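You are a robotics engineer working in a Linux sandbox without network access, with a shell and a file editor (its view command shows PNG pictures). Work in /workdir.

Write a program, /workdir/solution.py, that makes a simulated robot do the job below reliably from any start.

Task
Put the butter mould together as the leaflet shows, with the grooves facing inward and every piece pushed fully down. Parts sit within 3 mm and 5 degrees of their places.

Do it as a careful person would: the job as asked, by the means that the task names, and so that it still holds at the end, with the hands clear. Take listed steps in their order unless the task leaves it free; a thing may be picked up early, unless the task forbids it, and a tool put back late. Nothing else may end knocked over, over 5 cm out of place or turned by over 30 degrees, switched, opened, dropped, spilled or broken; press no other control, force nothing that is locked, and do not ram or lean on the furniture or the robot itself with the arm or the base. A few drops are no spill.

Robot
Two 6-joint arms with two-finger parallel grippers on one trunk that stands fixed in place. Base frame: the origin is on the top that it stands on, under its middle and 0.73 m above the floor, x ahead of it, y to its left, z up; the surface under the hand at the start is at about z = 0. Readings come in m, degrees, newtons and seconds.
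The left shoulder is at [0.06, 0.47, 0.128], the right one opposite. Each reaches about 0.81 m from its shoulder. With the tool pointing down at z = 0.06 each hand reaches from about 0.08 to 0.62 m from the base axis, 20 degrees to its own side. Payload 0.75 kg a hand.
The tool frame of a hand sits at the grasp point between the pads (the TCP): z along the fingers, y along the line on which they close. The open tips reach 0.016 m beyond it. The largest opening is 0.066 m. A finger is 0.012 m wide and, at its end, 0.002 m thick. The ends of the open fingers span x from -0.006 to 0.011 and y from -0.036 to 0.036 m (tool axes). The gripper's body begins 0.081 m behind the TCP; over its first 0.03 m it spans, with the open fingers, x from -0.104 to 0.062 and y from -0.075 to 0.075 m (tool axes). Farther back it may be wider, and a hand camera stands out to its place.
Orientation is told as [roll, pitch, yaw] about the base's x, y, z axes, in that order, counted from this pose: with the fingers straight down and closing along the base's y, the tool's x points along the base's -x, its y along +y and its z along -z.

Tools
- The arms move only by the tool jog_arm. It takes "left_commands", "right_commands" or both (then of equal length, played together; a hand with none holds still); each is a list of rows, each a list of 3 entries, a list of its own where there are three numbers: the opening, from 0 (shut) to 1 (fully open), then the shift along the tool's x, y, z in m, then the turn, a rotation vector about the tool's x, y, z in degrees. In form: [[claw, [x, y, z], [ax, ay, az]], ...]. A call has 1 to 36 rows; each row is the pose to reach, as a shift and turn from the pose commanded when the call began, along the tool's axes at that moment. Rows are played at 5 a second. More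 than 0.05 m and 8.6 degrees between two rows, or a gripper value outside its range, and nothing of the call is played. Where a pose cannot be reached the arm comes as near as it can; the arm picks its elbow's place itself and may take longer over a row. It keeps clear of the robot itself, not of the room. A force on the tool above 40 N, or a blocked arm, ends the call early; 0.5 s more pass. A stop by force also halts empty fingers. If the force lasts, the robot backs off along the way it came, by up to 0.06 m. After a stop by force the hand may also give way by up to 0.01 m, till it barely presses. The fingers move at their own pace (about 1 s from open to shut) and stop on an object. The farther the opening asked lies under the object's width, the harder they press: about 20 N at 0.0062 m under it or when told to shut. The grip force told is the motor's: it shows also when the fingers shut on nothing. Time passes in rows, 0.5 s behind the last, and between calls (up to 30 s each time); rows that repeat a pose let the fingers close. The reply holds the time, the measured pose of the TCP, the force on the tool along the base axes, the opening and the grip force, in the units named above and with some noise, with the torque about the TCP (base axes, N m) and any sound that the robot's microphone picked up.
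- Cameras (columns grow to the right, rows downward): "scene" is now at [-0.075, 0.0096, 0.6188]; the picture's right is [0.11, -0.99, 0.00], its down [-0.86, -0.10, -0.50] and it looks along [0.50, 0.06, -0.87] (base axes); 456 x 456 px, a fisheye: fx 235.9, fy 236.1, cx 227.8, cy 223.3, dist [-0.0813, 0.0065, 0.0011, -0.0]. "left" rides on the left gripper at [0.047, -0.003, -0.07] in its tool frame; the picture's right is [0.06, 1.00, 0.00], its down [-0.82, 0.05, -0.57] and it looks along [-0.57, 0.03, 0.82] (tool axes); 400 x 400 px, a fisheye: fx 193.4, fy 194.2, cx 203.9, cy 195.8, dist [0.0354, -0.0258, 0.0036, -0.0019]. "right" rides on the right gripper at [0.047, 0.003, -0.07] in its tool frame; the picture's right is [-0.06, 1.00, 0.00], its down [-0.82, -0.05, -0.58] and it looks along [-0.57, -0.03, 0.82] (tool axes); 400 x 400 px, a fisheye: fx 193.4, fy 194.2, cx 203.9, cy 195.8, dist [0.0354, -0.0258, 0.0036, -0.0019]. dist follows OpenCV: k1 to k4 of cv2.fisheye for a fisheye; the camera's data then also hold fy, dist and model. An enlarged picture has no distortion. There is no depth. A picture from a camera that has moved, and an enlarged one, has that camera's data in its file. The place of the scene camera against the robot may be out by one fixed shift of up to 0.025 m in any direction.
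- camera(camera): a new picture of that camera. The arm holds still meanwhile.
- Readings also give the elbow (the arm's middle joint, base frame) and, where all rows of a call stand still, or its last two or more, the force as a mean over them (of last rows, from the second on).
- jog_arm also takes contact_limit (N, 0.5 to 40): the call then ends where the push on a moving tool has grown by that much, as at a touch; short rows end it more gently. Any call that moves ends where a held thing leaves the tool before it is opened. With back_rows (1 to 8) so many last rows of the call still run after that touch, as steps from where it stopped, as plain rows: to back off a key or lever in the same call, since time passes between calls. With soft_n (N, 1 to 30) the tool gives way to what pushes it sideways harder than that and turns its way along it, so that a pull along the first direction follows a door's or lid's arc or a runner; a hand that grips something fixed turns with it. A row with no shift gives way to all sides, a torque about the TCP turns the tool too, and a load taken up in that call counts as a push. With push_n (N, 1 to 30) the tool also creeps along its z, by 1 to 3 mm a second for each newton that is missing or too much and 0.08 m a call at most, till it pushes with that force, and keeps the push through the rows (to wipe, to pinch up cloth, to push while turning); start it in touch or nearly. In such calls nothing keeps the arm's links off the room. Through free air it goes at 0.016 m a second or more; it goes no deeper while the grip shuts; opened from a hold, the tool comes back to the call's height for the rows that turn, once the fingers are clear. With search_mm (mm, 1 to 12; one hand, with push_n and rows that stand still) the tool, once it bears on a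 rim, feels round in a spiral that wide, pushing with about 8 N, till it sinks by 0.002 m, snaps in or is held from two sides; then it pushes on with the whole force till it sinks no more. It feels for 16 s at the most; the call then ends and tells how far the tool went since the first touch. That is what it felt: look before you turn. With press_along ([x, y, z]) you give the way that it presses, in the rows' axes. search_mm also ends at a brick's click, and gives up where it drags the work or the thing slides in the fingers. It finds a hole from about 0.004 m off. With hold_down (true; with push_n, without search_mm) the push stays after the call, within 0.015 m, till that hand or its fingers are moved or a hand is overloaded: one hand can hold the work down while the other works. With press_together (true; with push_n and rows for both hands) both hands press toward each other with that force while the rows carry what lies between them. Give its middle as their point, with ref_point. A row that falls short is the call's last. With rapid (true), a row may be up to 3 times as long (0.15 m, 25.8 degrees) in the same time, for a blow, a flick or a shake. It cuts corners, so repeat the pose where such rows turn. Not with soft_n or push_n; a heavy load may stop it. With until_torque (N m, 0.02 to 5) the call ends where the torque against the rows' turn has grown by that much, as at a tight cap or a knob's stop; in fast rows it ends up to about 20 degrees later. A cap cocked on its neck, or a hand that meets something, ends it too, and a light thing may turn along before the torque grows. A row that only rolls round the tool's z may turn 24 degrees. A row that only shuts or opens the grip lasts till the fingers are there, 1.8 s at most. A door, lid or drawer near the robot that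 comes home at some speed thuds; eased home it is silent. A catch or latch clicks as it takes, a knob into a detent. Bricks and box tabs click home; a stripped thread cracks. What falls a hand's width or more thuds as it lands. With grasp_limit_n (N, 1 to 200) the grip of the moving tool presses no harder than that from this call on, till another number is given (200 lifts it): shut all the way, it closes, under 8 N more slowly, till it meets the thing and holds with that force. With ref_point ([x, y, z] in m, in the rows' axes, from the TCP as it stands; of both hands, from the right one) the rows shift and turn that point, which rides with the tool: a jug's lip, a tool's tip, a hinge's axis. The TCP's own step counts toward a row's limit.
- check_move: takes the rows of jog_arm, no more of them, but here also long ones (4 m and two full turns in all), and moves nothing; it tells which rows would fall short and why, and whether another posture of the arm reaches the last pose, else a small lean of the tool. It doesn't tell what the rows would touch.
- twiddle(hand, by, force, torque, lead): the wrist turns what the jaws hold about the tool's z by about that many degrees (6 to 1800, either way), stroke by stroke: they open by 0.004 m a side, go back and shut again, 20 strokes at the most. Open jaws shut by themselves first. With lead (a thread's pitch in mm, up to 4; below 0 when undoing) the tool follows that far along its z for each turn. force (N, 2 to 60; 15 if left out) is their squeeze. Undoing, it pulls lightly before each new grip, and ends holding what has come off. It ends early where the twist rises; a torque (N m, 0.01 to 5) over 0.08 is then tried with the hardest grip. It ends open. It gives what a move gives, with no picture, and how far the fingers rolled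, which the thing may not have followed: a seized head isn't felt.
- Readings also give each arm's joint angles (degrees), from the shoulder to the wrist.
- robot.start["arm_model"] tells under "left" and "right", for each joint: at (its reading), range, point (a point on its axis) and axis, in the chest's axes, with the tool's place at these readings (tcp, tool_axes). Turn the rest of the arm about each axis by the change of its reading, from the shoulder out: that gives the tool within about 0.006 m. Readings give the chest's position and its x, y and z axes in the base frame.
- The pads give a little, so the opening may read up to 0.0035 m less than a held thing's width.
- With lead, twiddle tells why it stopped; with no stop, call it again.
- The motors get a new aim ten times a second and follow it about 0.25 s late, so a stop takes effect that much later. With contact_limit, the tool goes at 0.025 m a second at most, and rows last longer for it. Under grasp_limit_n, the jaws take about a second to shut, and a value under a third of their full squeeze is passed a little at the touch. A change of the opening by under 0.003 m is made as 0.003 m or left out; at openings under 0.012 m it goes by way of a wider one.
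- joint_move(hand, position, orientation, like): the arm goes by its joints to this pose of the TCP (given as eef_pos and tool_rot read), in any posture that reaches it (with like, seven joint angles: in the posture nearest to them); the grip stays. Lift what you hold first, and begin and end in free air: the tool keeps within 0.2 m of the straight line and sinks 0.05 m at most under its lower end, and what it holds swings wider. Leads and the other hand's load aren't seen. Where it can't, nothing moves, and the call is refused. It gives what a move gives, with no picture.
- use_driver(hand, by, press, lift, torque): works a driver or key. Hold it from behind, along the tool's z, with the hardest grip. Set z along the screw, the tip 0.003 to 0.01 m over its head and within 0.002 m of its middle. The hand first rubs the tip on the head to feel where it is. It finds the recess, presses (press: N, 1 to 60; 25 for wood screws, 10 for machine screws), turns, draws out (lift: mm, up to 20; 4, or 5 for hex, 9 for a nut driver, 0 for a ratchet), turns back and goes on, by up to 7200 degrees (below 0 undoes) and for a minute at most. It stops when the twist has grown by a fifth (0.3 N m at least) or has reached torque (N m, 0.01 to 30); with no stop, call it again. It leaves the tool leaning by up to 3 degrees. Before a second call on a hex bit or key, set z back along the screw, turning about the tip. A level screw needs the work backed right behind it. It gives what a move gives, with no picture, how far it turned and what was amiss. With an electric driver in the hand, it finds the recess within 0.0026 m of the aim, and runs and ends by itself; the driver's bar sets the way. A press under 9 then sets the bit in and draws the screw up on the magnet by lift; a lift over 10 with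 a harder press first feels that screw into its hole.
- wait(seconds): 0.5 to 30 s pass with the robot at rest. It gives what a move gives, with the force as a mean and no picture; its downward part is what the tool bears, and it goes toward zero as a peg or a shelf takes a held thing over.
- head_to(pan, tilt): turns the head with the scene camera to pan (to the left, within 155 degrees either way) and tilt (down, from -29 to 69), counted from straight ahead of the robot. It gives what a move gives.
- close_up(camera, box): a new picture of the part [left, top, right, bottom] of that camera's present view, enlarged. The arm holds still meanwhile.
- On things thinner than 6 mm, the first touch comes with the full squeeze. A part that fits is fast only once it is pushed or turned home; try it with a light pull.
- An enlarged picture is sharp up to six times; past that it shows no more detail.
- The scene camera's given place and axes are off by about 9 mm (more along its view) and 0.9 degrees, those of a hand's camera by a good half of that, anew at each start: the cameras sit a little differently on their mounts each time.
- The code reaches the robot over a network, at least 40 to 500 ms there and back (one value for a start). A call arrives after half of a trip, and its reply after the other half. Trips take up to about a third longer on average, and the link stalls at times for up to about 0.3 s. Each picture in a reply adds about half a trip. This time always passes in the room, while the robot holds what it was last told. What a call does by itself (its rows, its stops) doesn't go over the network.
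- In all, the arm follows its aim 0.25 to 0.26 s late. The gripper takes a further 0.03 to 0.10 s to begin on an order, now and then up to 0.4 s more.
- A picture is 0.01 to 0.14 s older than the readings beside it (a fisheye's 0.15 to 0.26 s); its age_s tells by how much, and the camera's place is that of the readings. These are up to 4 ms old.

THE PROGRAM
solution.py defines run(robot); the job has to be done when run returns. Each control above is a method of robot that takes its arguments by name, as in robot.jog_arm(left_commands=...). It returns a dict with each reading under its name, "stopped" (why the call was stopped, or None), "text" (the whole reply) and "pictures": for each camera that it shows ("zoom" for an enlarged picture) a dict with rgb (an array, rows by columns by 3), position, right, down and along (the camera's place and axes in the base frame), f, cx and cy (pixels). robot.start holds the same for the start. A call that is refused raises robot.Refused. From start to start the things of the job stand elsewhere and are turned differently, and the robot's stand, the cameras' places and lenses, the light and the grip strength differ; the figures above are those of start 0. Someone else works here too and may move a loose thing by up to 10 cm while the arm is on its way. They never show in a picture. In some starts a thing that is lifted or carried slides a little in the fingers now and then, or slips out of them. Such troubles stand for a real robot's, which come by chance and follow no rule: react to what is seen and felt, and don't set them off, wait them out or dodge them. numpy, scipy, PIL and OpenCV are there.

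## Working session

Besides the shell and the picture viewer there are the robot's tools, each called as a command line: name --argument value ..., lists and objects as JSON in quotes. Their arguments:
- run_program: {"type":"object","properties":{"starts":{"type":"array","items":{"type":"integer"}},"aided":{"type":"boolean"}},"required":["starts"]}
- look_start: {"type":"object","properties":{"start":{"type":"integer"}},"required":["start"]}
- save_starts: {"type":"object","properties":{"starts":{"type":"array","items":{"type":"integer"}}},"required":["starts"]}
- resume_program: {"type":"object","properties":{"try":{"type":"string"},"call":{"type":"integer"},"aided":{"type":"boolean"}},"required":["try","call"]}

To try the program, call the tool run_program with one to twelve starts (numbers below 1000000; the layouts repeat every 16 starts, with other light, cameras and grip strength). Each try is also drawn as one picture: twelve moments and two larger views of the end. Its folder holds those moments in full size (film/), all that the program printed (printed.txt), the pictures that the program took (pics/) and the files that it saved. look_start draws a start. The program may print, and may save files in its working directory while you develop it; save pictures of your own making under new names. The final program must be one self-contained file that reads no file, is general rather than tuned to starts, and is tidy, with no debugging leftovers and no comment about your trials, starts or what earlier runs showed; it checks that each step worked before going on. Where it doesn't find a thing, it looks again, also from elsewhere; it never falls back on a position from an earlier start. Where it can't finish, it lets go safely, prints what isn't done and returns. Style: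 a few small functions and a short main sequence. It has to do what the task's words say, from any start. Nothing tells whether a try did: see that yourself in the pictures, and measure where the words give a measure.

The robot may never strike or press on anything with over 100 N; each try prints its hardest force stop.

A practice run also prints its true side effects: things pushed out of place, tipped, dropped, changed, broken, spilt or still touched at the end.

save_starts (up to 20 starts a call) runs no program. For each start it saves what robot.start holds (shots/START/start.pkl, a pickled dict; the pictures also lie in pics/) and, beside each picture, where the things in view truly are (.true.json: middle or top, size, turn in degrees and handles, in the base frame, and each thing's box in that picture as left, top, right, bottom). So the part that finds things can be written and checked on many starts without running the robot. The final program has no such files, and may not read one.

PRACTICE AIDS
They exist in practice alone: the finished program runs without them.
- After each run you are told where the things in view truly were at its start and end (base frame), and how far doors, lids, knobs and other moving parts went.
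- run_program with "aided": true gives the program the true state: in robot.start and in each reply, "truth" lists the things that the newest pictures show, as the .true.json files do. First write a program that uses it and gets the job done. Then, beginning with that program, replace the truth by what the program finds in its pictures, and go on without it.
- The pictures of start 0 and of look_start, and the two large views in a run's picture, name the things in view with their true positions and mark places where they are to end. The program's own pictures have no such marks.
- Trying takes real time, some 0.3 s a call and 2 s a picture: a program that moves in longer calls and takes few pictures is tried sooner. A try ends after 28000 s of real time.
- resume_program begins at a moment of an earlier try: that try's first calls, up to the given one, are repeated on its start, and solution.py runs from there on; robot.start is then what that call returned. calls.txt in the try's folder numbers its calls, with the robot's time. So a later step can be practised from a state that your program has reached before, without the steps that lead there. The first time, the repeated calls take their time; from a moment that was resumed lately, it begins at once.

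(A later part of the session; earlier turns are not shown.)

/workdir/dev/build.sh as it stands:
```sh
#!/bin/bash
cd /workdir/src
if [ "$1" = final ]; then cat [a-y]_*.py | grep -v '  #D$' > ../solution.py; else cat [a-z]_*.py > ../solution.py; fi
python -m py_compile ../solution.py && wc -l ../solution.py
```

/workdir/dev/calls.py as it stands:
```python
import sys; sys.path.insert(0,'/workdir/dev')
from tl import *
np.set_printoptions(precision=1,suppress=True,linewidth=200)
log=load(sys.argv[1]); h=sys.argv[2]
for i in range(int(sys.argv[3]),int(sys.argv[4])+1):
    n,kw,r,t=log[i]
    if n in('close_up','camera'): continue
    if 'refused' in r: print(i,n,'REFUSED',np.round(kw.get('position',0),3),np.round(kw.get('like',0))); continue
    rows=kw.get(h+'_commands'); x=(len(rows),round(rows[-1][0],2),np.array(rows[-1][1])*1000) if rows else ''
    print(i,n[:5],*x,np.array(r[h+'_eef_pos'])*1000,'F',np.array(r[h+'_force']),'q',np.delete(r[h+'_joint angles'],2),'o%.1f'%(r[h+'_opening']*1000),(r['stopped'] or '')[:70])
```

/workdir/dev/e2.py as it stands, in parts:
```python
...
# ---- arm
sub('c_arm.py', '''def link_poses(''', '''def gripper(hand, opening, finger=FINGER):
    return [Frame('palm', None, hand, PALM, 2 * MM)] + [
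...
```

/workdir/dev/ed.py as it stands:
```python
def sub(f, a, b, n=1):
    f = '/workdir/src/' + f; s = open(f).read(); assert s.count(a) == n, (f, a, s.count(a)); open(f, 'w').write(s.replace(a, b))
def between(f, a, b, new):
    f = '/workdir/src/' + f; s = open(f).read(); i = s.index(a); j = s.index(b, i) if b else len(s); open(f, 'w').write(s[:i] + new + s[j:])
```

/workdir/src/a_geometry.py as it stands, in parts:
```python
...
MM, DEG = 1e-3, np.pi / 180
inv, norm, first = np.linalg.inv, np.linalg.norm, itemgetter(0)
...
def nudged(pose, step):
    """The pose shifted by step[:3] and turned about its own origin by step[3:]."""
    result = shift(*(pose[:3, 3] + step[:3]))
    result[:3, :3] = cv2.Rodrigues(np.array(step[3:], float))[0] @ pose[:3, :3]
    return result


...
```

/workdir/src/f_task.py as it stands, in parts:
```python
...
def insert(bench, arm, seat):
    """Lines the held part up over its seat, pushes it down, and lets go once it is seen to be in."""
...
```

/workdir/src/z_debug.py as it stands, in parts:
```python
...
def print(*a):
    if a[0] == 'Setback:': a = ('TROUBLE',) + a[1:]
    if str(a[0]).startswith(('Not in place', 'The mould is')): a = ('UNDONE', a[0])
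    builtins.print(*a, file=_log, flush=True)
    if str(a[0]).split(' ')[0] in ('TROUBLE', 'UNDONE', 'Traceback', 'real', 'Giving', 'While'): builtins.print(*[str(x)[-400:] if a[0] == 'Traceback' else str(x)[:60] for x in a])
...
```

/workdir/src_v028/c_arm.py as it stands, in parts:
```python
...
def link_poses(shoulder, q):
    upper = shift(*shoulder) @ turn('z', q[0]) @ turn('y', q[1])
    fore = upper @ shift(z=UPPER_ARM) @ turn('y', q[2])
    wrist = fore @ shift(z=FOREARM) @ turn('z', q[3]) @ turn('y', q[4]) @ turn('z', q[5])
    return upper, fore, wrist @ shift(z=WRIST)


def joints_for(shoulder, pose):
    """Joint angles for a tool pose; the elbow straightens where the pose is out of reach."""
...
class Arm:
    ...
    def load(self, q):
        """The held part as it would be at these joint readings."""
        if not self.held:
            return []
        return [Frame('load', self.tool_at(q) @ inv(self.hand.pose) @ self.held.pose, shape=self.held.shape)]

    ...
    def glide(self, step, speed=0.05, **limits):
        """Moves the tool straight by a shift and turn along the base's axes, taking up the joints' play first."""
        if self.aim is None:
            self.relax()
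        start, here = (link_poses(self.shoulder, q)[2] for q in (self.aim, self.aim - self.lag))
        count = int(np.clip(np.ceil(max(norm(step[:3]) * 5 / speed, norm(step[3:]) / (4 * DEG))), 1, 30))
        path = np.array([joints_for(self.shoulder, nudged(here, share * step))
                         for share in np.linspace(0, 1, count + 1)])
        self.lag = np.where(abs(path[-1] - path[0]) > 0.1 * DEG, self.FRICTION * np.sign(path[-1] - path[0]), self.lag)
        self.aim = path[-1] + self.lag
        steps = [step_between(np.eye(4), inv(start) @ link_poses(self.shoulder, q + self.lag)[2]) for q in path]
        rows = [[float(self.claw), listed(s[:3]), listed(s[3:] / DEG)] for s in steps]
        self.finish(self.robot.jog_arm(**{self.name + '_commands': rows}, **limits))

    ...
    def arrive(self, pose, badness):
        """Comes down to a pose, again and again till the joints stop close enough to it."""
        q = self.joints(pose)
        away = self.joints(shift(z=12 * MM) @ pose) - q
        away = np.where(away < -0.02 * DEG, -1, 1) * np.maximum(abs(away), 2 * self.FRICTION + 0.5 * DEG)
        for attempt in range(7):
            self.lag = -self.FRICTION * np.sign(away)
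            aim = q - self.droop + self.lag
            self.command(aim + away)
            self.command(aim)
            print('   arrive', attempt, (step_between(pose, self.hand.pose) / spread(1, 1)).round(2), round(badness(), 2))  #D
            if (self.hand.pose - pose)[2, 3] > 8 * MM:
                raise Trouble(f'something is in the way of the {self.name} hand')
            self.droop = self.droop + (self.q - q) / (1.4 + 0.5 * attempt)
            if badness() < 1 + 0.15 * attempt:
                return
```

```bash
cd /workdir && awk '/PLAN yoke/{f++} f==1' runs/030_start44/debug.txt | grep -v "look\|survey" | cut -c1-120 | head -60; awk '/PLAN presser/{f++} f==1' runs/030_start48/debug.txt | grep -v "look\|survey" | cut -c1-120 | head -20
```

```text
PLAN yoke right 0.45 tilt 10 [0.13 0.05 0.05]
  pick [  0.96   3.38 -30.29   0.16   0.16  -0.49]
   arrive 0 [-0.49  0.13  0.2  -0.07 -0.39  0.15] 0.18
  pick [ 0.68 -0.08  1.16  0.08 -0.44 -0.31]
  closed 0.017 33.3 [ 0.24 -0.57 -1.17  0.29 -0.34  0.16]
  lifted 0.9833333333333333 [-0.44  0.1   1.12 -0.21  0.7  -0.02]
  hover [-1.36  1.81 23.17 -1.18  0.65 -0.27] goal [ 0.1  -0.47  0.   -0.   -0.   -0.38]
   arrive 0 [1.4  0.97 0.53 0.12 0.03 0.44] 2.69
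   arrive 1 [0.1  0.95 0.41 0.08 0.04 0.04] 1.84
   arrive 2 [-0.09 -0.13 -1.72 -0.03 -0.04  0.2 ] 0.7
  hover [ 0.2   0.12 -3.12 -0.95 -0.16  0.15] goal [-0.21 -0.18  0.   -0.   -0.   -0.21]
   arrive 0 [-0.52  0.24 -1.26  0.04 -0.03  0.19] 1.32
   arrive 1 [-0.85 -0.18 -0.29 -0.09 -0.1   0.1 ] 1.36
   arrive 2 [-0.54  0.2   0.91  0.11 -0.14  0.09] 1.0
  down [-0.06  1.   27.5   0.13  0.24 -0.15] 1.7
  down [ 0.66  1.54 14.96  0.25  0.13 -0.3 ] 1.1
  down [-1.35  1.9   7.28  0.15  0.53 -0.5 ] 8.5
  seat [-1.87  0.75  6.5  -0.32  1.15 -0.59]
  hover [-2.17  0.8   4.9   0.77  0.12  0.06] goal [-0.07 -0.83 -0.    0.    0.   -0.44]
   arrive 0 [ 0.24  0.21 -0.01  0.13  0.08 -0.07] 0.68
  down [-0.81  1.05 28.18 -0.1   0.2  -0.29] 0.1
  down [-0.49  1.73 15.87 -0.08  0.2  -0.44] -0.4
  down [-1.62  1.87  6.98 -0.18  0.69 -0.66] 7.1
  seat [-2.22  0.23  6.9  -1.07  1.52 -0.61]
  hover [-2.14  0.25  4.14 -0.94  0.35 -0.45] goal [ 0.29 -0.38  0.   -0.   -0.   -0.31]
   arrive 0 [-0.06 -0.29  1.36 -0.08  0.26 -0.26] 0.87
  down [ 0.11  1.03 27.15 -0.22 -0.05 -0.51] 0.3
  down [ 0.01  1.38 15.35 -0.2  -0.04 -0.54] 0.3
  down [-1.76  1.77  7.54 -0.2   0.55 -0.68] 7.7
  seat [-2.22  0.49  7.06 -0.26  0.97 -1.23]
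  hover [-2.69 -0.02  4.48  0.12  0.51 -0.33] goal [ 0.03 -0.79 -0.    0.   -0.   -0.6 ]
   arrive 0 [ 0.31 -0.16  0.6  -0.05 -0.05  0.29] 1.22
   arrive 1 [-0.08  0.73  0.5   0.03 -0.07  0.18] 1.38
   arrive 2 [ 0.25 -0.52 -2.89 -0.04  0.05  0.06] 1.18
  down [ 0.17  1.71 25.53  0.26  0.02 -0.41] 0.2
  down [ 0.19  1.89 14.04  0.17  0.02 -0.52] -0.1
  down [-1.72  1.92  7.68  0.07  0.63 -0.53] 8.5
  seat [-2.45  0.37  7.15 -0.41  1.43 -0.7 ]
  hover [-3.88  1.97  2.94  0.55  0.48 -0.61] goal [ 0.52 -0.99  0.    0.    0.   -0.46]
   arrive 0 [ 0.58 -0.45 -1.95 -0.01 -0.08 -0.07] 1.5
   arrive 1 [ 0.06  0.32  1.49  0.13  0.09 -0.1 ] 0.79
  hover [-0.63  0.31  0.42  0.02  0.07 -0.4 ] goal [ 0.44 -0.66  0.    0.    0.   -0.36]
   arrive 0 [ 0.04 -0.01 -1.27  0.   -0.03  0.09] 0.51
  down [ 0.17  1.03 26.51  0.04  0.2  -0.16] 1.6
  down [ 0.15  1.52 15.8   0.05  0.3  -0.29] -0.1
  down [ 0.29  1.43  3.38  0.07  0.29 -0.52] 1.1
  down [-1.05  1.77 -0.42  0.07  0.59 -0.59] 8.1
  seat [-0.85 -0.02 -0.74 -0.56  0.3  -0.1 ]
  released [ 0.15  0.1  -0.65 -0.17  0.14 -1.15]
stock 406
PLAN presser right 0.46 tilt 10 [0.24 0.04 0.07]
  pick [  1.12   1.32 -32.14  -0.29   0.1   -0.01]
   arrive 0 [ 0.69  0.13  0.23  0.31 -0.14  0.01] 0.45
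  pick [-0.28  0.37  0.7  -0.23  0.52  0.02]
  closed 0.0289 25.7 [-0.95 -1.17 -0.3  -0.21  0.46 -0.44]
  lifted 1.0 [ 0.87 -0.32  0.41  0.08 -0.4   0.61]
  hover [ 5.35  0.73 21.03  0.06  0.15  0.53] goal [ 1.3   0.01 -0.   -0.    0.    0.  ]
   arrive 0 [-1.05 -0.39 11.56  1.05 -0.53  0.62] 5.11
TROUBLE something is in the way of the right hand
stock 464
  lifted 1.0 [ 0.75 -0.09  0.37  0.13 -0.08  0.49]
```

```bash
cd /workdir && python3 dev/calls.py 030_start48 right 455 468; python3 - <<'E'
import pickle
log=pickle.load(open('/workdir/runs/030_start48/log.pkl','rb'))
for n in range(462,466): print(n,log[n][0],log[n][1],log[n][2]['text'][:500].replace('\n',' | '))
E
grep -c "something is in the way" runs/0[23]*/debug.txt | grep -v ":0"
```

```text
455 joint [236.   39.2 171.5] F [ 5.4 13.9  1.8] q [  72.5   32.2   54.3   -4.2   85.1 -146.6] o28.9 
456 joint [234.   34.4 154.9] F [ 4.5 13.6  0.3] q [  72.5   30.2   61.    -4.2   79.9 -146.6] o28.9 
457 joint [233.9  34.  154.8] F [ 4.5 12.4  1.3] q [  72.5   30.1   61.2   -4.2   79.8 -146.6] o28.9 
458 joint [233.9  33.9 154.9] F [ 4.7 11.4  0.1] q [  72.5   30.    61.2   -4.2   79.8 -146.6] o28.9 
459 wait [233.8  33.7 155. ] F [ 3.7 11.4  0.7] q [  72.5   30.    61.3   -4.3   79.8 -146.6] o28.9 
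463 joint [232.7  36.4 154.3] F [ 4.5 12.7  0.2] q [  72.5   29.7   61.9   -3.7   78.4 -146.9] o28.9 
464 joint [238.1  34.9 145.6] F [1.4 2.3 0.9] q [  72.1   29.7   63.6   -4.2   76.5 -146.7] o28.9 
465 wait [238.6  34.8 145.1] F [0.6 2.3 1.6] q [  72.1   29.7   63.7   -4.3   76.4 -146.7] o28.9 
466 joint [238.4  34.7 144.7] F [0.6 1.7 0.9] q [  72.1   29.7   63.7   -4.3   76.4 -146.7] o28.9 
467 joint [238.5  34.6 144.4] F [0.  1.1 1.5] q [  72.    29.8   63.8   -4.3   76.4 -146.7] o28.9 
468 joint [239.1  33.2 176.7] F [ 0.4  0.6 -3.5] q [  72.    29.3   58.5   -4.3   82.  -147.2] o28.9 
462 close_up {'camera': 'left', 'box': [78, 56, 340, 179]} 1.02 times; it has an f, cx and cy of its own
463 joint_move {'hand': 'right', 'position': [0.22992652901678182, 0.03717322562924148, 0.17603635065083115], 'orientation': [-3.77160717404237, 12.344676121256917, -140.1880596819074], 'like': [72.78517294335703, 27.54308125548421, 0.0, 61.53347206271153, -3.5640010702945975, 78.51977331851441, -147.10489235830173]} time_s: 540.9 | left_eef_pos: [0.3097, 0.1436, 0.1795] | left_tool_rot: [4.8, -50.3, -126.3] | left_force: [-4.1, 2.9, 0.2] | left_wrist_torque: [0.08, 0.05, -0.01] | left_opening: 0.023 | left_grip_force: 0.1 | left_joint angles: [30.6, 8.0, 0.0, 103.6, 52.5, 76.1, -110.6] | left_elbow: [0.1469, 0.419, 0.417] | right_eef_pos: [0.2327, 0.0364, 0.1543] | right_tool_rot: [-2.4, 10.3, -140.4] | right_force: [4.5, 12.7, 0.2] | right_wrist_torque: [-0.11, -0.02, -0.07] | right_opening: 0.0289 | right_grip_force: 26.0 | right_join
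464 joint_move {'hand': 'right', 'position': [0.24138616181613723, 0.034660403433552554, 0.15378816470899329], 'orientation': [-2.7328304379286554, 11.738225377518672, -141.7715273423584], 'like': [71.78517294335703, 28.84308125548421, 0.0, 63.51732968316989, -4.284001070294598, 76.36066715728097, -146.12489235830174]} time_s: 541.8 | left_eef_pos: [0.3098, 0.1436, 0.1795] | left_tool_rot: [4.8, -50.3, -126.3] | left_force: [-2.2, 1.5, 0.9] | left_wrist_torque: [0.11, 0.04, -0.01] | left_opening: 0.023 | left_grip_force: 0.0 | left_joint angles: [30.6, 8.0, 0.0, 103.5, 52.5, 76.1, -110.6] | left_elbow: [0.1469, 0.419, 0.417] | right_eef_pos: [0.2381, 0.0349, 0.1456] | right_tool_rot: [-2.0, 10.8, -140.8] | right_force: [1.4, 2.3, 0.9] | right_wrist_torque: [-0.05, 0.08, 0.09] | right_opening: 0.0289 | right_grip_force: 25.4 | right_joint a
465 wait {'seconds': 1} time_s: 543.6 | left_eef_pos: [0.3098, 0.1437, 0.1798] | left_tool_rot: [4.8, -50.3, -126.3] | left_force: [-2.9, 3.1, 0.5] | left_mean force: [-3.56, 2.1, 0.04] | left_wrist_torque: [0.12, 0.05, -0.02] | left_opening: 0.023 | left_grip_force: 0.0 | left_joint angles: [30.6, 8.0, 0.0, 103.5, 52.6, 76.1, -110.6] | left_elbow: [0.1469, 0.419, 0.417] | right_eef_pos: [0.2386, 0.0348, 0.1451] | right_tool_rot: [-2.0, 10.8, -140.8] | right_force: [0.6, 2.3, 1.6] | right_mean force: [0.66, 2.2, 1.98] | right_wrist_torque: [-0.13
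runs/030_start48/debug.txt:1
```

```bash
cd /workdir && python3 - <<'E'
import pickle,numpy as np
np.set_printoptions(precision=1,suppress=True,linewidth=200)
log=pickle.load(open('/workdir/runs/030_start48/log.pkl','rb'))
for n in range(444,470):
    name,kw,r,_=log[n]
    if name=='joint_move': print(n,kw['hand'],np.array(kw['position'])*1e3,np.array(kw['like']),'| R',np.array(r['right_eef_pos'])*1e3,np.array(r['right_joint angles']),np.array(r['right_force']),'| L',np.array(r['left_eef_pos'])*1e3,r['time_s'])
    else: print(n,name)
E
```

```text
444 wait
445 close_up
446 close_up
447 jog_arm
448 jog_arm
449 right [ 396.3 -209.6   57.9] [ 34.3  14.2   0.  106.    9.7  50.5 134. ] | R [ 392.6 -211.9   49.9] [ 34.3  15.    0.  106.5   9.6  50.4 133.9] [-4.3 -1.8 -1. ] | L [307.9 505.8 240.2] 521.1
450 jog_arm
451 close_up
452 right [ 394.6 -211.   168.9] [ 34.2   6.5   0.   94.    8.   69.9 137.4] | R [ 390.6 -212.5  149.5] [ 34.2   8.2   0.   95.4   8.4  69.4 136.8] [ 0.4  0.5 -4.4] | L [307.8 505.9 240.2] 524.6
453 right [ 367.4 -118.4  178. ] [47.2 14.9  0.  80.3  4.  75.3 42.5] | R [ 365.8 -123.3  167.1] [47.  15.6  0.  81.4  3.8 75.5 42.9] [-6.7 -6.9 -3. ] | L [307.8 505.9 240.2] 526.7
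454 right [313.6 -31.5 185.7] [ 59.9  22.8   0.   67.    0.1  80.1 -52.7] | R [314.7 -34.7 174.5] [ 59.6  23.8   0.   67.5   0.   80.4 -52.3] [-1.3 -1.7 -0.9] | L [307.7 505.9 240.2] 528.8
455 right [233.4  38.8 193.5] [  72.8   30.     0.    53.9   -4.3   85.4 -147. ] | R [236.   39.2 171.5] [  72.5   32.2    0.    54.3   -4.2   85.1 -146.6] [ 5.4 13.9  1.8] | L [307.7 506.  240.2] 530.9
456 right [234.2  33.5 176.2] [  72.6   27.8    0.    61.    -4.6   79.7 -146. ] | R [234.   34.4 154.9] [  72.5   30.2    0.    61.    -4.2   79.9 -146.6] [ 4.5 13.6  0.3] | L [307.7 506.  240.2] 532.0
457 left [350.2 320.7 206.3] [ 12.1  -7.    0.  105.8  25.4  83.4 -60.4] | R [233.9  34.  154.8] [  72.5   30.1    0.    61.2   -4.2   79.8 -146.6] [ 4.5 12.4  1.3] | L [346.5 324.8 199.4] 533.6
458 left [311.1 140.5 187. ] [  30.7    7.5    0.   102.8   53.    76.2 -110.7] | R [233.9  33.9 154.9] [  72.5   30.     0.    61.2   -4.2   79.8 -146.6] [ 4.7 11.4  0.1] | L [309.3 144.8 179. ] 535.2
459 wait
460 close_up
461 close_up
462 close_up
463 right [229.9  37.2 176. ] [  72.8   27.5    0.    61.5   -3.6   78.5 -147.1] | R [232.7  36.4 154.3] [  72.5   29.7    0.    61.9   -3.7   78.4 -146.9] [ 4.5 12.7  0.2] | L [309.7 143.6 179.5] 540.9
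464 right [241.4  34.7 153.8] [  71.8   28.8    0.    63.5   -4.3   76.4 -146.1] | R [238.1  34.9 145.6] [  72.1   29.7    0.    63.6   -4.2   76.5 -146.7] [1.4 2.3 0.9] | L [309.8 143.6 179.5] 541.8
465 wait
466 left [346.4 322.1 206.5] [ 11.9  -7.7   0.  106.6  25.6  83.4 -60. ] | R [238.4  34.7 144.7] [  72.1   29.7    0.    63.7   -4.3   76.4 -146.7] [0.6 1.7 0.9] | L [347.2 320.1 199.8] 545.2
467 left [306.9 506.2 243. ] [ -6.5 -22.4   0.  109.6  -2.3  90.3  -9. ] | R [238.5  34.6 144.4] [  72.    29.8    0.    63.8   -4.3   76.4 -146.7] [0.  1.1 1.5] | L [309.  504.  238.9] 546.7
468 right [238.1  34.7 204. ] [  72.1   27.     0.    57.3   -4.2   82.1 -147.6] | R [239.1  33.2 176.7] [  72.    29.3    0.    58.5   -4.3   82.  -147.2] [ 0.4  0.6 -3.5] | L [308.4 504.9 238.8] 547.9
469 right [ 392.5 -266.1  259.2] [ 32.2   0.3   0.   84.1  -1.2  87.  -76.8] | R [ 394.2 -263.9  247.8] [ 32.3   2.    0.   84.1  -1.4  87.1 -77.4] [6.9 4.6 2.5] | L [308.2 505.  238.6] 549.7
```

```bash
cd /workdir && cat > /tmp/fr.py <<'E'
import glob,pickle,numpy as np,sys
np.set_printoptions(precision=2,suppress=True,linewidth=200)
J=[0,1,3,4,5,6]
for d in sorted(glob.glob('/workdir/runs/030_start*'))+['/workdir/runs/028_start%d'%s for s in (30,32,35,36,37,38,39,40)]:
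    log=pickle.load(open(d+'/log.pkl','rb')); out=[]
    for h in ('left','right'):
        prev=None; E=[[] for _ in J]; last=None
        for e in log:
            if not e or h+'_joint angles' not in e[2]: continue
            q=np.array(e[2][h+'_joint angles'])[J]
            if e[0]=='joint_move' and e[1]['hand']==h and prev is not None:
                err=q-np.array(e[1]['like'])[J]; mv=q-prev
                if last is not None and abs(mv).max()<8:
                    for j in range(6):
                        if mv[j]*last[1][j]<0 and min(abs(mv[j]),abs(last[1][j]))>0.25: E[j].append((last[0][j]-err[j])*np.sign(mv[j])/2)
                last=(err,mv)
            elif e[0]=='jog_arm' and h+'_commands' in e[1]: last=None
            prev=q
        out.append(' '.join('%.2f±%.2f(%d)'%(np.median(x),np.std(x),len(x)) if x else '--' for x in E[:3])+' | '+' '.join('%.2f'%np.median(x) if x else '--' for x in E[3:]))
    print(d[-2:],' || '.join(out))
E
python3 /tmp/fr.py
```

```text
42 0.26±0.07(25) 0.85±0.00(1) 0.52±0.11(35) | 0.12 0.09 0.23 || 0.20±0.04(7) -- 0.37±0.09(8) | 0.15 -0.04 0.21
43 0.30±0.07(19) 0.58±0.01(2) 0.44±0.09(21) | 0.12 0.08 0.20 || 0.30±0.04(24) 0.88±0.00(1) 0.43±0.14(29) | 0.16 0.07 0.24
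44 0.28±0.05(17) 0.65±0.06(2) 0.46±0.14(21) | 0.20 0.10 0.24 || 0.25±0.06(24) 0.53±0.28(2) 0.36±0.14(33) | 0.14 0.05 0.28
45 0.25±0.05(33) 0.54±0.18(2) 0.50±0.10(27) | 0.11 0.11 0.26 || 0.28±0.04(16) 0.76±0.10(2) 0.52±0.23(23) | 0.11 0.23 0.29
46 0.25±0.08(45) -- 0.48±0.19(46) | 0.11 0.21 0.24 || 0.25±0.06(15) 0.59±0.20(3) 0.46±0.10(14) | 0.11 0.07 0.28
47 0.25±0.05(27) 0.20±0.10(2) 0.47±0.10(19) | 0.14 0.11 0.29 || 0.28±0.07(30) 0.40±0.18(2) 0.40±0.13(33) | 0.16 0.12 0.29
48 0.32±0.04(16) 0.11±0.00(1) 0.48±0.11(19) | 0.16 0.06 0.24 || 0.25±0.05(39) 0.11±0.00(1) 0.53±0.19(40) | 0.16 0.18 0.30
49 0.22±0.07(38) 0.66±0.08(3) 0.36±0.13(24) | 0.11 0.10 0.24 || 0.24±0.04(19) 0.36±0.01(2) 0.63±0.25(24) | 0.14 0.26 0.24
30 0.24±0.06(40) 0.64±0.06(2) 0.50±0.22(39) | 0.16 0.19 0.25 || 0.20±0.07(34) 0.24±0.18(3) 0.46±0.18(36) | 0.15 0.05 0.24
32 0.30±0.05(19) 0.48±0.26(2) 0.51±0.09(25) | 0.16 0.16 0.21 || 0.22±0.06(26) 0.91±0.00(1) 0.54±0.13(25) | 0.16 0.17 0.19
35 0.25±0.07(25) 0.35±0.18(3) 0.47±0.11(18) | 0.15 0.13 0.35 || 0.25±0.06(17) 0.93±0.00(1) 0.54±0.17(18) | 0.13 0.12 0.27
36 0.20±0.04(67) 0.78±0.00(1) 0.41±0.11(44) | 0.15 0.04 0.29 || 0.25±0.06(23) -- 0.59±0.20(24) | 0.16 0.19 0.26
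37 0.25±0.05(35) 0.68±0.01(3) 0.50±0.09(16) | 0.16 0.12 0.28 || 0.33±0.04(12) 0.58±0.22(3) 0.50±0.12(39) | 0.06 0.13 0.24
38 0.20±0.05(31) -- 0.43±0.11(17) | 0.11 0.06 0.24 || 0.30±0.05(20) 0.64±0.12(2) 0.57±0.11(19) | 0.14 0.13 0.24
39 0.25±0.07(77) 0.56±0.12(9) 0.44±0.15(77) | 0.14 0.14 0.19 || 0.25±0.05(2) -- -- | 0.26 -- 0.13
40 0.30±0.04(24) 0.35±0.00(1) 0.49±0.15(19) | 0.11 0.19 0.29 || 0.29±0.05(17) -- 0.56±0.24(22) | 0.11 0.24 0.38
```

```bash
cd /workdir && cat > /tmp/fr2.py <<'E'
import glob,pickle,numpy as np,sys
np.set_printoptions(precision=2,suppress=True,linewidth=200)
J=[0,1,3,4,5,6]
ALL=[]
for d in sorted(glob.glob('/workdir/runs/030_start*'))+['/workdir/runs/028_start%d'%s for s in (30,32,35,36,37,38,39,40)]:
    log=pickle.load(open(d+'/log.pkl','rb')); out=[]
    for h in ('left','right'):
        prev=None; R=[]
        for e in log:
            if not e or h+'_joint angles' not in e[2]: continue
            q=np.array(e[2][h+'_joint angles'])[J]
            if e[0]=='joint_move' and e[1]['hand']==h and prev is not None and not e[2]['stopped']:
                err=q-np.array(e[1]['like'])[J]; mv=q-prev; p=np.array(e[2][h+'_eef_pos']); el=np.array(e[2][h+'_elbow'])
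                r=np.hypot(p[0]-.06,abs(p[1]-(.47 if h=='left' else -.47)))
                R.append(np.r_[err,mv,r,q])
            prev=q
        R=np.array(R); ALL.append(R); o=[]
        for j in (1,2):
            S=R[abs(R[:,6+j])>1.0]; sg=np.sign(S[:,6+j]); r=S[:,12]-.45
            A=np.c_[np.ones(len(S)),r,-sg,-sg*r]; c=np.linalg.lstsq(A,S[:,j],rcond=None)[0]
            o.append('%s sd %.2f'%(c,np.std(A@c-S[:,j])))
        out.append(' '.join(o))
    print(d[-2:],' || '.join(out))
pickle.dump(ALL,open('/tmp/all.pkl','wb'))
E
python3 /tmp/fr2.py
```

```text
42 [1.23 3.24 0.73 1.7 ] sd 0.13 [ 0.45 -0.09  0.56  0.09] sd 0.15 || [1.22 3.27 0.76 1.48] sd 0.15 [ 0.55  0.22  0.44 -0.55] sd 0.16
43 [1.07 2.68 0.62 1.3 ] sd 0.11 [ 0.51 -0.04  0.59  0.18] sd 0.12 || [1.08 2.42 0.65 1.55] sd 0.09 [ 0.54  0.29  0.51 -0.3 ] sd 0.19
44 [1.12 2.51 0.67 1.39] sd 0.12 [0.54 0.33 0.55 0.16] sd 0.13 || [1.13 2.64 0.64 1.46] sd 0.09 [ 0.49  0.31  0.39 -0.27] sd 0.14
45 [1.18 2.96 0.64 1.33] sd 0.12 [ 0.48 -0.06  0.55 -0.22] sd 0.16 || [1.08 2.89 0.58 0.71] sd 0.16 [0.57 0.59 0.46 0.1 ] sd 0.18
46 [1.14 2.84 0.71 1.73] sd 0.12 [0.48 0.06 0.53 0.16] sd 0.19 || [1.12 2.58 0.66 1.46] sd 0.11 [ 0.54  0.25  0.53 -0.37] sd 0.14
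47 [1.15 3.01 0.64 1.44] sd 0.14 [ 0.49  0.08  0.55 -0.17] sd 0.19 || [1.09 2.8  0.66 1.51] sd 0.15 [ 0.55  0.51  0.45 -0.13] sd 0.19
48 [1.13 2.75 0.68 1.46] sd 0.10 [ 0.54  0.01  0.52 -0.3 ] sd 0.14 || [1.14 3.07 0.62 0.78] sd 0.28 [ 0.51  0.05  0.52 -0.01] sd 0.24
49 [1.12 2.66 0.66 1.4 ] sd 0.12 [ 0.52  0.23  0.48 -0.05] sd 0.15 || [1.14 2.29 0.62 1.58] sd 0.13 [0.49 0.39 0.5  0.43] sd 0.24
30 [1.07 2.33 0.63 1.41] sd 0.13 [0.48 0.09 0.49 0.06] sd 0.21 || [1.21 3.21 0.67 1.56] sd 0.13 [ 0.48 -0.31  0.55 -0.3 ] sd 0.19
32 [1.16 3.06 0.72 1.78] sd 0.12 [ 0.66  0.28  0.54 -0.21] sd 0.14 || [1.14 2.81 0.68 1.57] sd 0.12 [0.54 0.08 0.52 0.38] sd 0.13
35 [1.15 2.93 0.65 1.34] sd 0.12 [ 0.55  0.09  0.56 -0.04] sd 0.16 || [1.17 2.96 0.67 1.54] sd 0.13 [ 0.52  0.12  0.51 -0.12] sd 0.17
36 [1.23 3.19 0.71 1.65] sd 0.14 [ 0.54  0.16  0.55 -0.31] sd 0.19 || [1.14 2.74 0.65 1.43] sd 0.12 [ 0.41 -0.3   0.55 -0.17] sd 0.19
37 [1.21 2.85 0.65 1.55] sd 0.12 [ 0.45 -0.27  0.54 -0.24] sd 0.15 || [1.14 2.7  0.75 1.94] sd 0.12 [0.59 0.53 0.56 0.22] sd 0.16
38 [1.05 2.57 0.63 1.16] sd 0.11 [ 0.55  0.05  0.54 -0.32] sd 0.12 || [1.12 2.86 0.71 1.89] sd 0.11 [0.51 0.02 0.59 0.09] sd 0.12
39 [1.12 2.79 0.64 1.3 ] sd 0.20 [ 0.52 -0.27  0.45 -0.27] sd 0.24 || [1.06 2.53 0.65 1.49] sd 0.09 [ 0.51 -0.23  0.43 -0.31] sd 0.12
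40 [1.11 2.57 0.57 0.92] sd 0.15 [ 0.48 -0.07  0.57 -0.04] sd 0.14 || [1.09 2.54 0.65 1.2 ] sd 0.12 [ 0.5  -0.07  0.55  0.05] sd 0.20
```

```bash
cd /workdir && cat > /tmp/fr3.py <<'E'
import glob,pickle,numpy as np,sys
np.set_printoptions(precision=2,suppress=True,linewidth=200)
J=[0,1,3,4,5,6]; rows=[]
for d in sorted(glob.glob('/workdir/runs/030_start*'))+['/workdir/runs/028_start%d'%s for s in (30,32,35,36,37,38,39,40)]+sorted(glob.glob('/workdir/runs/027_start*')):
    log=pickle.load(open(d+'/log.pkl','rb'))
    for h in ('left','right'):
        acts=[e for e in log if e and (e[0]=='joint_move' and e[1]['hand']==h or e[0]=='jog_arm' and h+'_commands' in e[1]) and h+'_joint angles' in e[2]]
        for z,a,b,c,e in zip(acts,acts[1:],acts[2:],acts[3:],acts[4:]):
            if a[0]==b[0]=='joint_move' and c[0]==e[0]=='jog_arm':
                rc,re_=c[1][h+'_commands'],e[1][h+'_commands']
                if rc[0][0]>0 or len(rc)!=4 or len(re_)!=4: continue
                q=lambda x:np.array(x[2][h+'_joint angles'])[J]; p=lambda x:np.array(x[2][h+'_eef_pos'])*1e3
                if p(b)[2]-p(e)[2]<18: continue
                sh=np.array([60,470 if h=='left' else -470]); rad=p(b)[:2]-sh; r=np.linalg.norm(rad); rad/=r; tan=np.array([-rad[1],rad[0]])*(-1 if h=='left' else 1)
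                err=q(b)-np.array(b[1]['like'])[J]
                rows.append(np.r_[r,(p(c)-p(b))[:2]@rad,(p(e)-p(b))[:2]@rad,(p(c)-p(b))[:2]@tan,(p(e)-p(b))[:2]@tan,err[:3],(q(b)-q(a))[:3],(q(e)-q(b))[:3],(np.array(b[1]['like'])-np.array(a[1]['like']))[J][:3]])
R=np.array(rows); pickle.dump(R,open('/tmp/R.pkl','wb')); print(len(R))
print('mean',R[:,1:5].mean(0),'sd',R[:,1:5].std(0))
print('tan2 vs waist err',np.polyfit(R[:,5],R[:,4],1),np.corrcoef(R[:,5],R[:,4])[0,1],'waist err',np.percentile(R[:,5],[5,25,50,75,95]))
dr=R[:,6]-(1.13+2.8*(R[:,0]/1e3-.45))
print('rad2 vs shoulder err',np.polyfit(dr,R[:,2],1),np.corrcoef(dr,R[:,2])[0,1])
for lo,hi in ((200,420),(420,470),(470,520),(520,560),(560,700)):
    S=R[(R[:,0]>lo)&(R[:,0]<=hi)]; print(lo,len(S),'rad',S[:,1:3].mean(0),S[:,1:3].std(0),'tan',S[:,3:5].mean(0),S[:,3:5].std(0),'shoulder moved in last cmd',np.mean(abs(S[:,9])>.15).round(2),'dq',S[:,11:14].mean(0),'cmd',S[:,14:].mean(0))
E
python3 /tmp/fr3.py
```

```text
113
mean [-0.32 -0.43 -0.07 -0.13] sd [0.47 0.67 0.72 0.96]
tan2 vs waist err [-2.32 -0.2 ] -0.7340213705100377 waist err [-0.41 -0.29 -0.18  0.27  0.4 ]
rad2 vs shoulder err [-0.34 -0.54] -0.2657809361441375
200 10 rad [ 0.08 -0.11] [0.47 0.39] tan [-0.54 -0.63] [0.47 0.44] shoulder moved in last cmd 0.4 dq [-0.08  1.43  2.94] cmd [-0.6   1.3   1.58]
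420 31 rad [-0.4  -0.14] [0.47 0.9 ] tan [0.24 0.11] [0.46 0.79] shoulder moved in last cmd 0.23 dq [0.03 0.98 2.83] cmd [0.61 1.3  1.58]
470 30 rad [-0.42 -0.55] [0.44 0.47] tan [0.16 0.2 ] [0.5  0.71] shoulder moved in last cmd 0.27 dq [0.03 0.49 3.5 ] cmd [0.4  1.13 1.89]
520 23 rad [-0.38 -0.67] [0.41 0.6 ] tan [-0.4  -0.49] [0.77 0.99] shoulder moved in last cmd 0.09 dq [-0.04  0.22  3.88] cmd [-0.13  0.62  2.06]
560 19 rad [-0.15 -0.57] [0.42 0.44] tan [-0.28 -0.38] [1.01 1.32] shoulder moved in last cmd 0.16 dq [-0.03 -0.12  4.58] cmd [-0.47 -0.62  2.43]
```

```bash
cd /workdir && python3 - <<'E'
import sys; sys.path.insert(0,'/workdir/dev')
from ed import *
between('c_arm.py',"        start, here = (link_poses(self.shoulder, q)[2] for q in (self.aim, self.aim - self.lag))","        self.aim = path[-1] + self.lag",
'''        slack = np.r_[self.q[0], (self.aim - self.lag)[1:]]
        start, here = (link_poses(self.shoulder, q)[2] for q in (self.aim, slack))
        count = int(np.clip(np.ceil(max(norm(step[:3]) * 5 / speed, norm(step[3:]) / (4 * DEG))), 1, 30))
        path = np.array([joints_for(self.shoulder, nudged(here, share * step))
                         for share in np.linspace(0, 1, count + 1)])
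        self.lag = self.FRICTION * np.sign(path[-1] - path[0]) * (abs(path[-1] - path[0]) > 0.1 * DEG)
''')
sub('c_arm.py',"if (self.hand.pose - pose)[2, 3] > 8 * MM:","if (self.hand.pose - pose)[2, 3] > (8 if attempt else 16) * MM:")
E
dev/build.sh; export OMP_NUM_THREADS=1; python3 dev/smoke.py 027_start26 60; sed -n '/def glide/,/def open_to/p' src/c_arm.py
```

```text
1774 ../solution.py
real 9 s, cpu 9 s, calls 60
replayed to 59
    def glide(self, step, speed=0.05, **limits):
        """Moves the tool straight by a shift and turn along the base's axes, taking up the joints' play first."""
        if self.aim is None:
            self.relax()
        slack = np.r_[self.q[0], (self.aim - self.lag)[1:]]
        start, here = (link_poses(self.shoulder, q)[2] for q in (self.aim, slack))
        count = int(np.clip(np.ceil(max(norm(step[:3]) * 5 / speed, norm(step[3:]) / (4 * DEG))), 1, 30))
        path = np.array([joints_for(self.shoulder, nudged(here, share * step))
                         for share in np.linspace(0, 1, count + 1)])
        self.lag = self.FRICTION * np.sign(path[-1] - path[0]) * (abs(path[-1] - path[0]) > 0.1 * DEG)
        self.aim = path[-1] + self.lag
        steps = [step_between(np.eye(4), inv(start) @ link_poses(self.shoulder, q + self.lag)[2]) for q in path]
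        rows = [[float(self.claw), listed(s[:3]), listed(s[3:] / DEG)] for s in steps]
        self.finish(self.robot.jog_arm(**{self.name + '_commands': rows}, **limits))

    def open_to(self, width):
```

run_program --starts '[50,51,52,53,54,55,56,57]'

```text
start 50: the program ran to its end; ended at 595 s after 506 calls; force stops 0; side effects: none; picture: runs/031_start50/film.png
truly, at the start (base frame, m): mould base middle [0.236, -0.158, 0.017], turned -55.0 degrees; long mould board middle [0.15, 0.229, 0.036], turned -110.0 degrees; end board middle [0.187, 0.152, 0.032], turned -110.0 degrees; mould yoke middle [0.447, -0.417, 0.026], turned 71.0 degrees; long mould board middle [0.094, 0.249, 0.036], turned -110.0 degrees; end board middle [0.227, 0.265, 0.032], turned -110.0 degrees; mould yoke middle [0.01, -0.293, 0.026], turned -66.0 degrees; butter presser middle [0.227, -0.37, 0.025], turned 2.0 degrees; leaflet middle [0.507, -0.122, 0.133], turned -84.0 degrees; draining rack middle [0.15, 0.229, 0.008], turned -110.0 degrees
truly, at the end (base frame, m): mould base middle [0.236, -0.157, 0.017], turned -55.0 degrees; long mould board middle [0.208, -0.178, 0.05], turned 125.0 degrees; end board middle [0.202, -0.109, 0.054], turned -144.0 degrees; mould yoke middle [0.19, -0.091, 0.071], turned 126.0 degrees; long mould board middle [0.264, -0.137, 0.05], turned -55.0 degrees; end board middle [0.271, -0.207, 0.054], turned 36.0 degrees; mould yoke middle [0.283, -0.223, 0.071], turned 126.0 degrees; butter presser middle [0.237, -0.157, 0.093], turned 125.0 degrees; draining rack middle [0.15, 0.229, 0.008], turned -110.0 degrees; leaflet middle [0.507, -0.122, 0.133], turned -84.0 degrees
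UNDONE The mould is put together.
real 656 s, cpu 93 s, calls 507

start 51: the program ran to its end; ended at 573 s after 517 calls; force stops 0; side effects: none; picture: runs/031_start51/film.png
truly, at the start (base frame, m): mould base middle [0.333, 0.048, 0.017], turned -115.0 degrees; long mould board middle [0.267, 0.38, 0.036], turned -91.0 degrees; end board middle [0.326, 0.319, 0.032], turned -91.0 degrees; mould yoke middle [0.109, -0.025, 0.026], turned 17.0 degrees; long mould board middle [0.207, 0.381, 0.036], turned -91.0 degrees; end board middle [0.328, 0.439, 0.032], turned -91.0 degrees; mould yoke middle [0.134, 0.108, 0.026], turned -169.0 degrees; butter presser middle [0.35, -0.269, 0.025], turned 63.0 degrees; draining rack middle [0.267, 0.38, 0.008], turned -91.0 degrees
truly, at the end (base frame, m): mould base middle [0.333, 0.048, 0.017], turned -115.0 degrees; long mould board middle [0.365, 0.033, 0.05], turned -115.0 degrees; end board middle [0.308, -0.007, 0.054], turned -25.0 degrees; mould yoke middle [0.299, -0.026, 0.071], turned -115.0 degrees; long mould board middle [0.302, 0.062, 0.05], turned 65.0 degrees; end board middle [0.359, 0.102, 0.054], turned -25.0 degrees; mould yoke middle [0.368, 0.121, 0.071], turned -115.0 degrees; butter presser middle [0.334, 0.048, 0.093], turned 65.0 degrees; draining rack middle [0.267, 0.38, 0.008], turned -91.0 degrees
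TROUBLE right arm stopped: stopped in row 5 (right hand): the held t
UNDONE The mould is put together.
real 658 s, cpu 119 s, calls 518

start 52: the program ran to its end; ended at 585 s after 570 calls; force stops 0; side effects: none; picture: runs/031_start52/film.png
truly, at the start (base frame, m): mould base middle [0.265, -0.05, 0.017], turned -90.0 degrees; long mould board middle [0.148, 0.239, 0.036], turned -129.0 degrees; end board middle [0.156, 0.155, 0.032], turned -129.0 degrees; mould yoke middle [0.332, -0.22, 0.026], turned -92.0 degrees; long mould board middle [0.101, 0.277, 0.036], turned -129.0 degrees; end board middle [0.232, 0.248, 0.032], turned -129.0 degrees; mould yoke middle [0.429, -0.198, 0.026], turned -178.0 degrees; butter presser middle [0.423, -0.407, 0.025], turned -116.0 degrees; leaflet middle [0.608, -0.097, 0.133], turned -92.0 degrees; draining rack middle [0.148, 0.239, 0.008], turned -129.0 degrees
truly, at the end (base frame, m): mould base middle [0.265, -0.05, 0.017], turned -90.0 degrees; long mould board middle [0.299, -0.051, 0.05], turned -90.0 degrees; end board middle [0.264, -0.111, 0.054], turned 180.0 degrees; mould yoke middle [0.266, 0.03, 0.071], turned -90.0 degrees; long mould board middle [0.23, -0.051, 0.05], turned 90.0 degrees; end board middle [0.265, 0.01, 0.054], turned 0.0 degrees; mould yoke middle [0.264, -0.132, 0.071], turned 90.0 degrees; butter presser middle [0.264, -0.05, 0.093], turned 90.0 degrees; draining rack middle [0.147, 0.24, 0.008], turned -129.0 degrees
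TROUBLE the presser did not stay down
UNDONE The mould is put together.
real 680 s, cpu 110 s, calls 571

start 53: the program ran to its end; ended at 609 s after 277 calls; force stops 0; side effects: none; picture: runs/031_start53/film.png
truly, at the start (base frame, m): mould base middle [0.198, -0.042, 0.017], turned 94.0 degrees; long mould board middle [0.242, 0.248, 0.036], turned -96.0 degrees; end board middle [0.296, 0.183, 0.032], turned -96.0 degrees; mould yoke middle [0.208, -0.251, 0.026], turned -135.0 degrees; long mould board middle [0.182, 0.254, 0.036], turned -96.0 degrees; end board middle [0.307, 0.302, 0.032], turned -96.0 degrees; mould yoke middle [0.18, -0.353, 0.026], turned 56.0 degrees; butter presser middle [0.345, -0.27, 0.025], turned 128.0 degrees; leaflet middle [0.536, -0.115, 0.133], turned -88.0 degrees; draining rack middle [0.242, 0.248, 0.008], turned -96.0 degrees
truly, at the end (base frame, m): mould base middle [0.198, -0.042, 0.017], turned 94.0 degrees; long mould board middle [0.243, 0.249, 0.036], turned -96.0 degrees; end board middle [0.296, 0.183, 0.032], turned -96.0 degrees; mould yoke middle [0.208, -0.251, 0.026], turned -135.0 degrees; long mould board middle [0.218, 0.367, 0.019], turned -97.0 degrees; end board middle [0.308, 0.302, 0.032], turned -96.0 degrees; mould yoke middle [0.18, -0.353, 0.026], turned 56.0 degrees; butter presser middle [0.345, -0.27, 0.025], turned 128.0 degrees; draining rack middle [0.242, 0.249, 0.008], turned -96.0 degrees
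TROUBLE left arm stopped: stopped (left hand): the held thing left t
TROUBLE left arm refused to move: it found no way there; nothing mov
TROUBLE left arm refused to move: it found no way there; nothing mov
TROUBLE left arm refused to move: it found no way there; nothing mov
TROUBLE the fingers do not get round the long board
TROUBLE left arm refused to move: it found no way there; nothing mov
TROUBLE left arm refused to move: it found no way there; nothing mov
TROUBLE left arm refused to move: it found no way there; nothing mov
TROUBLE left arm refused to move: it found no way there; nothing mov
Giving up: too many setbacks
UNDONE Not in place: long board, long board, end board, end board, 
real 816 s, cpu 359 s, calls 278

start 54: the program ran to its end; ended at 629 s after 537 calls; force stops 0; side effects: none; picture: runs/031_start54/film.png
truly, at the start (base frame, m): mould base middle [0.224, -0.048, 0.017], turned -81.0 degrees; long mould board middle [0.283, 0.281, 0.036], turned -118.0 degrees; end board middle [0.308, 0.2, 0.032], turned -118.0 degrees; mould yoke middle [0.2, -0.275, 0.026], turned 55.0 degrees; long mould board middle [0.23, 0.309, 0.036], turned -118.0 degrees; end board middle [0.364, 0.307, 0.032], turned -118.0 degrees; mould yoke middle [0.372, -0.35, 0.026], turned -149.0 degrees; butter presser middle [0.393, -0.151, 0.025], turned 105.0 degrees; draining rack middle [0.283, 0.281, 0.008], turned -118.0 degrees; leaflet middle [0.591, -0.076, 0.133], turned -87.0 degrees
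truly, at the end (base frame, m): mould base middle [0.224, -0.048, 0.017], turned -81.0 degrees; long mould board middle [0.258, -0.042, 0.05], turned -81.0 degrees; end board middle [0.232, -0.107, 0.054], turned -171.0 degrees; mould yoke middle [0.236, -0.127, 0.071], turned 100.0 degrees; long mould board middle [0.19, -0.054, 0.05], turned 99.0 degrees; end board middle [0.214, 0.011, 0.054], turned 9.0 degrees; mould yoke middle [0.211, 0.032, 0.071], turned -80.0 degrees; butter presser middle [0.223, -0.048, 0.093], turned 99.0 degrees; draining rack middle [0.282, 0.282, 0.008], turned -117.0 degrees
UNDONE The mould is put together.
real 681 s, cpu 97 s, calls 538

start 55: the program ran to its end; ended at 599 s after 575 calls; force stops 0; side effects: none; picture: runs/031_start55/film.png
truly, at the start (base frame, m): mould base middle [0.414, 0.084, 0.017], turned -82.0 degrees; long mould board middle [0.356, 0.374, 0.036], turned -78.0 degrees; end board middle [0.426, 0.327, 0.032], turned -78.0 degrees; mould yoke middle [0.263, -0.013, 0.026], turned 176.0 degrees; long mould board middle [0.297, 0.362, 0.036], turned -78.0 degrees; end board middle [0.402, 0.445, 0.032], turned -78.0 degrees; mould yoke middle [0.18, 0.062, 0.026], turned -173.0 degrees; butter presser middle [0.458, -0.208, 0.025], turned -180.0 degrees; draining rack middle [0.356, 0.374, 0.008], turned -78.0 degrees
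truly, at the end (base frame, m): mould base middle [0.414, 0.084, 0.017], turned -82.0 degrees; long mould board middle [0.448, 0.089, 0.05], turned -82.0 degrees; end board middle [0.423, 0.024, 0.054], turned 9.0 degrees; mould yoke middle [0.425, 0.004, 0.071], turned 99.0 degrees; long mould board middle [0.379, 0.078, 0.05], turned 98.0 degrees; end board middle [0.406, 0.143, 0.054], turned 8.0 degrees; mould yoke middle [0.402, 0.164, 0.071], turned 99.0 degrees; butter presser middle [0.415, 0.084, 0.093], turned 98.0 degrees; draining rack middle [0.356, 0.374, 0.008], turned -78.0 degrees
TROUBLE right arm refused to move: it found no way there; nothing mo
TROUBLE the presser is not where it was expected
UNDONE The mould is put together.
real 695 s, cpu 111 s, calls 576

start 56: the program ran to its end; ended at 648 s after 572 calls; force stops 0; side effects: none; picture: runs/031_start56/film.png
truly, at the start (base frame, m): mould base middle [0.297, -0.034, 0.017], turned -86.0 degrees; long mould board middle [0.241, 0.301, 0.036], turned -104.0 degrees; end board middle [0.284, 0.228, 0.032], turned -104.0 degrees; mould yoke middle [0.187, -0.272, 0.026], turned 74.0 degrees; long mould board middle [0.183, 0.316, 0.036], turned -104.0 degrees; end board middle [0.314, 0.344, 0.032], turned -104.0 degrees; mould yoke middle [0.453, -0.059, 0.026], turned -39.0 degrees; butter presser middle [0.433, -0.242, 0.025], turned 171.0 degrees; draining rack middle [0.241, 0.301, 0.008], turned -104.0 degrees; leaflet middle [0.635, 0.047, 0.133], turned -91.0 degrees
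truly, at the end (base frame, m): mould base middle [0.297, -0.034, 0.017], turned -86.0 degrees; long mould board middle [0.331, -0.032, 0.05], turned -86.0 degrees; end board middle [0.3, -0.094, 0.054], turned 3.0 degrees; mould yoke middle [0.291, 0.048, 0.071], turned 93.0 degrees; long mould board middle [0.262, -0.036, 0.05], turned 94.0 degrees; end board middle [0.292, 0.026, 0.054], turned 3.0 degrees; mould yoke middle [0.302, -0.115, 0.071], turned -87.0 degrees; butter presser middle [0.297, -0.034, 0.093], turned -86.0 degrees; draining rack middle [0.24, 0.301, 0.008], turned -105.0 degrees
TROUBLE right arm stopped: stopped (right hand): the held thing left
UNDONE The mould is put together.
real 722 s, cpu 119 s, calls 573

start 57: the program ran to its end; ended at 509 s after 495 calls; force stops 0; side effects: none; picture: runs/031_start57/film.png
truly, at the start (base frame, m): mould base middle [0.348, 0.119, 0.017], turned 93.0 degrees; long mould board middle [0.292, 0.414, 0.036], turned -110.0 degrees; end board middle [0.327, 0.337, 0.032], turned -110.0 degrees; mould yoke middle [0.186, -0.062, 0.026], turned -107.0 degrees; long mould board middle [0.235, 0.435, 0.036], turned -110.0 degrees; end board middle [0.369, 0.45, 0.032], turned -110.0 degrees; mould yoke middle [0.26, -0.187, 0.026], turned -159.0 degrees; butter presser middle [0.417, -0.172, 0.025], turned 35.0 degrees; draining rack middle [0.292, 0.414, 0.008], turned -110.0 degrees; leaflet middle [0.651, 0.045, 0.133], turned -95.0 degrees
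truly, at the end (base frame, m): mould base middle [0.348, 0.119, 0.017], turned 93.0 degrees; long mould board middle [0.382, 0.121, 0.05], turned -87.0 degrees; end board middle [0.351, 0.059, 0.054], turned 3.0 degrees; mould yoke middle [0.344, 0.2, 0.071], turned -87.0 degrees; long mould board middle [0.313, 0.117, 0.05], turned 93.0 degrees; end board middle [0.344, 0.179, 0.054], turned -177.0 degrees; mould yoke middle [0.353, 0.038, 0.071], turned 93.0 degrees; butter presser middle [0.349, 0.12, 0.093], turned 93.0 degrees; draining rack middle [0.292, 0.414, 0.008], turned -110.0 degrees
UNDONE The mould is put together.
real 598 s, cpu 93 s, calls 496
```

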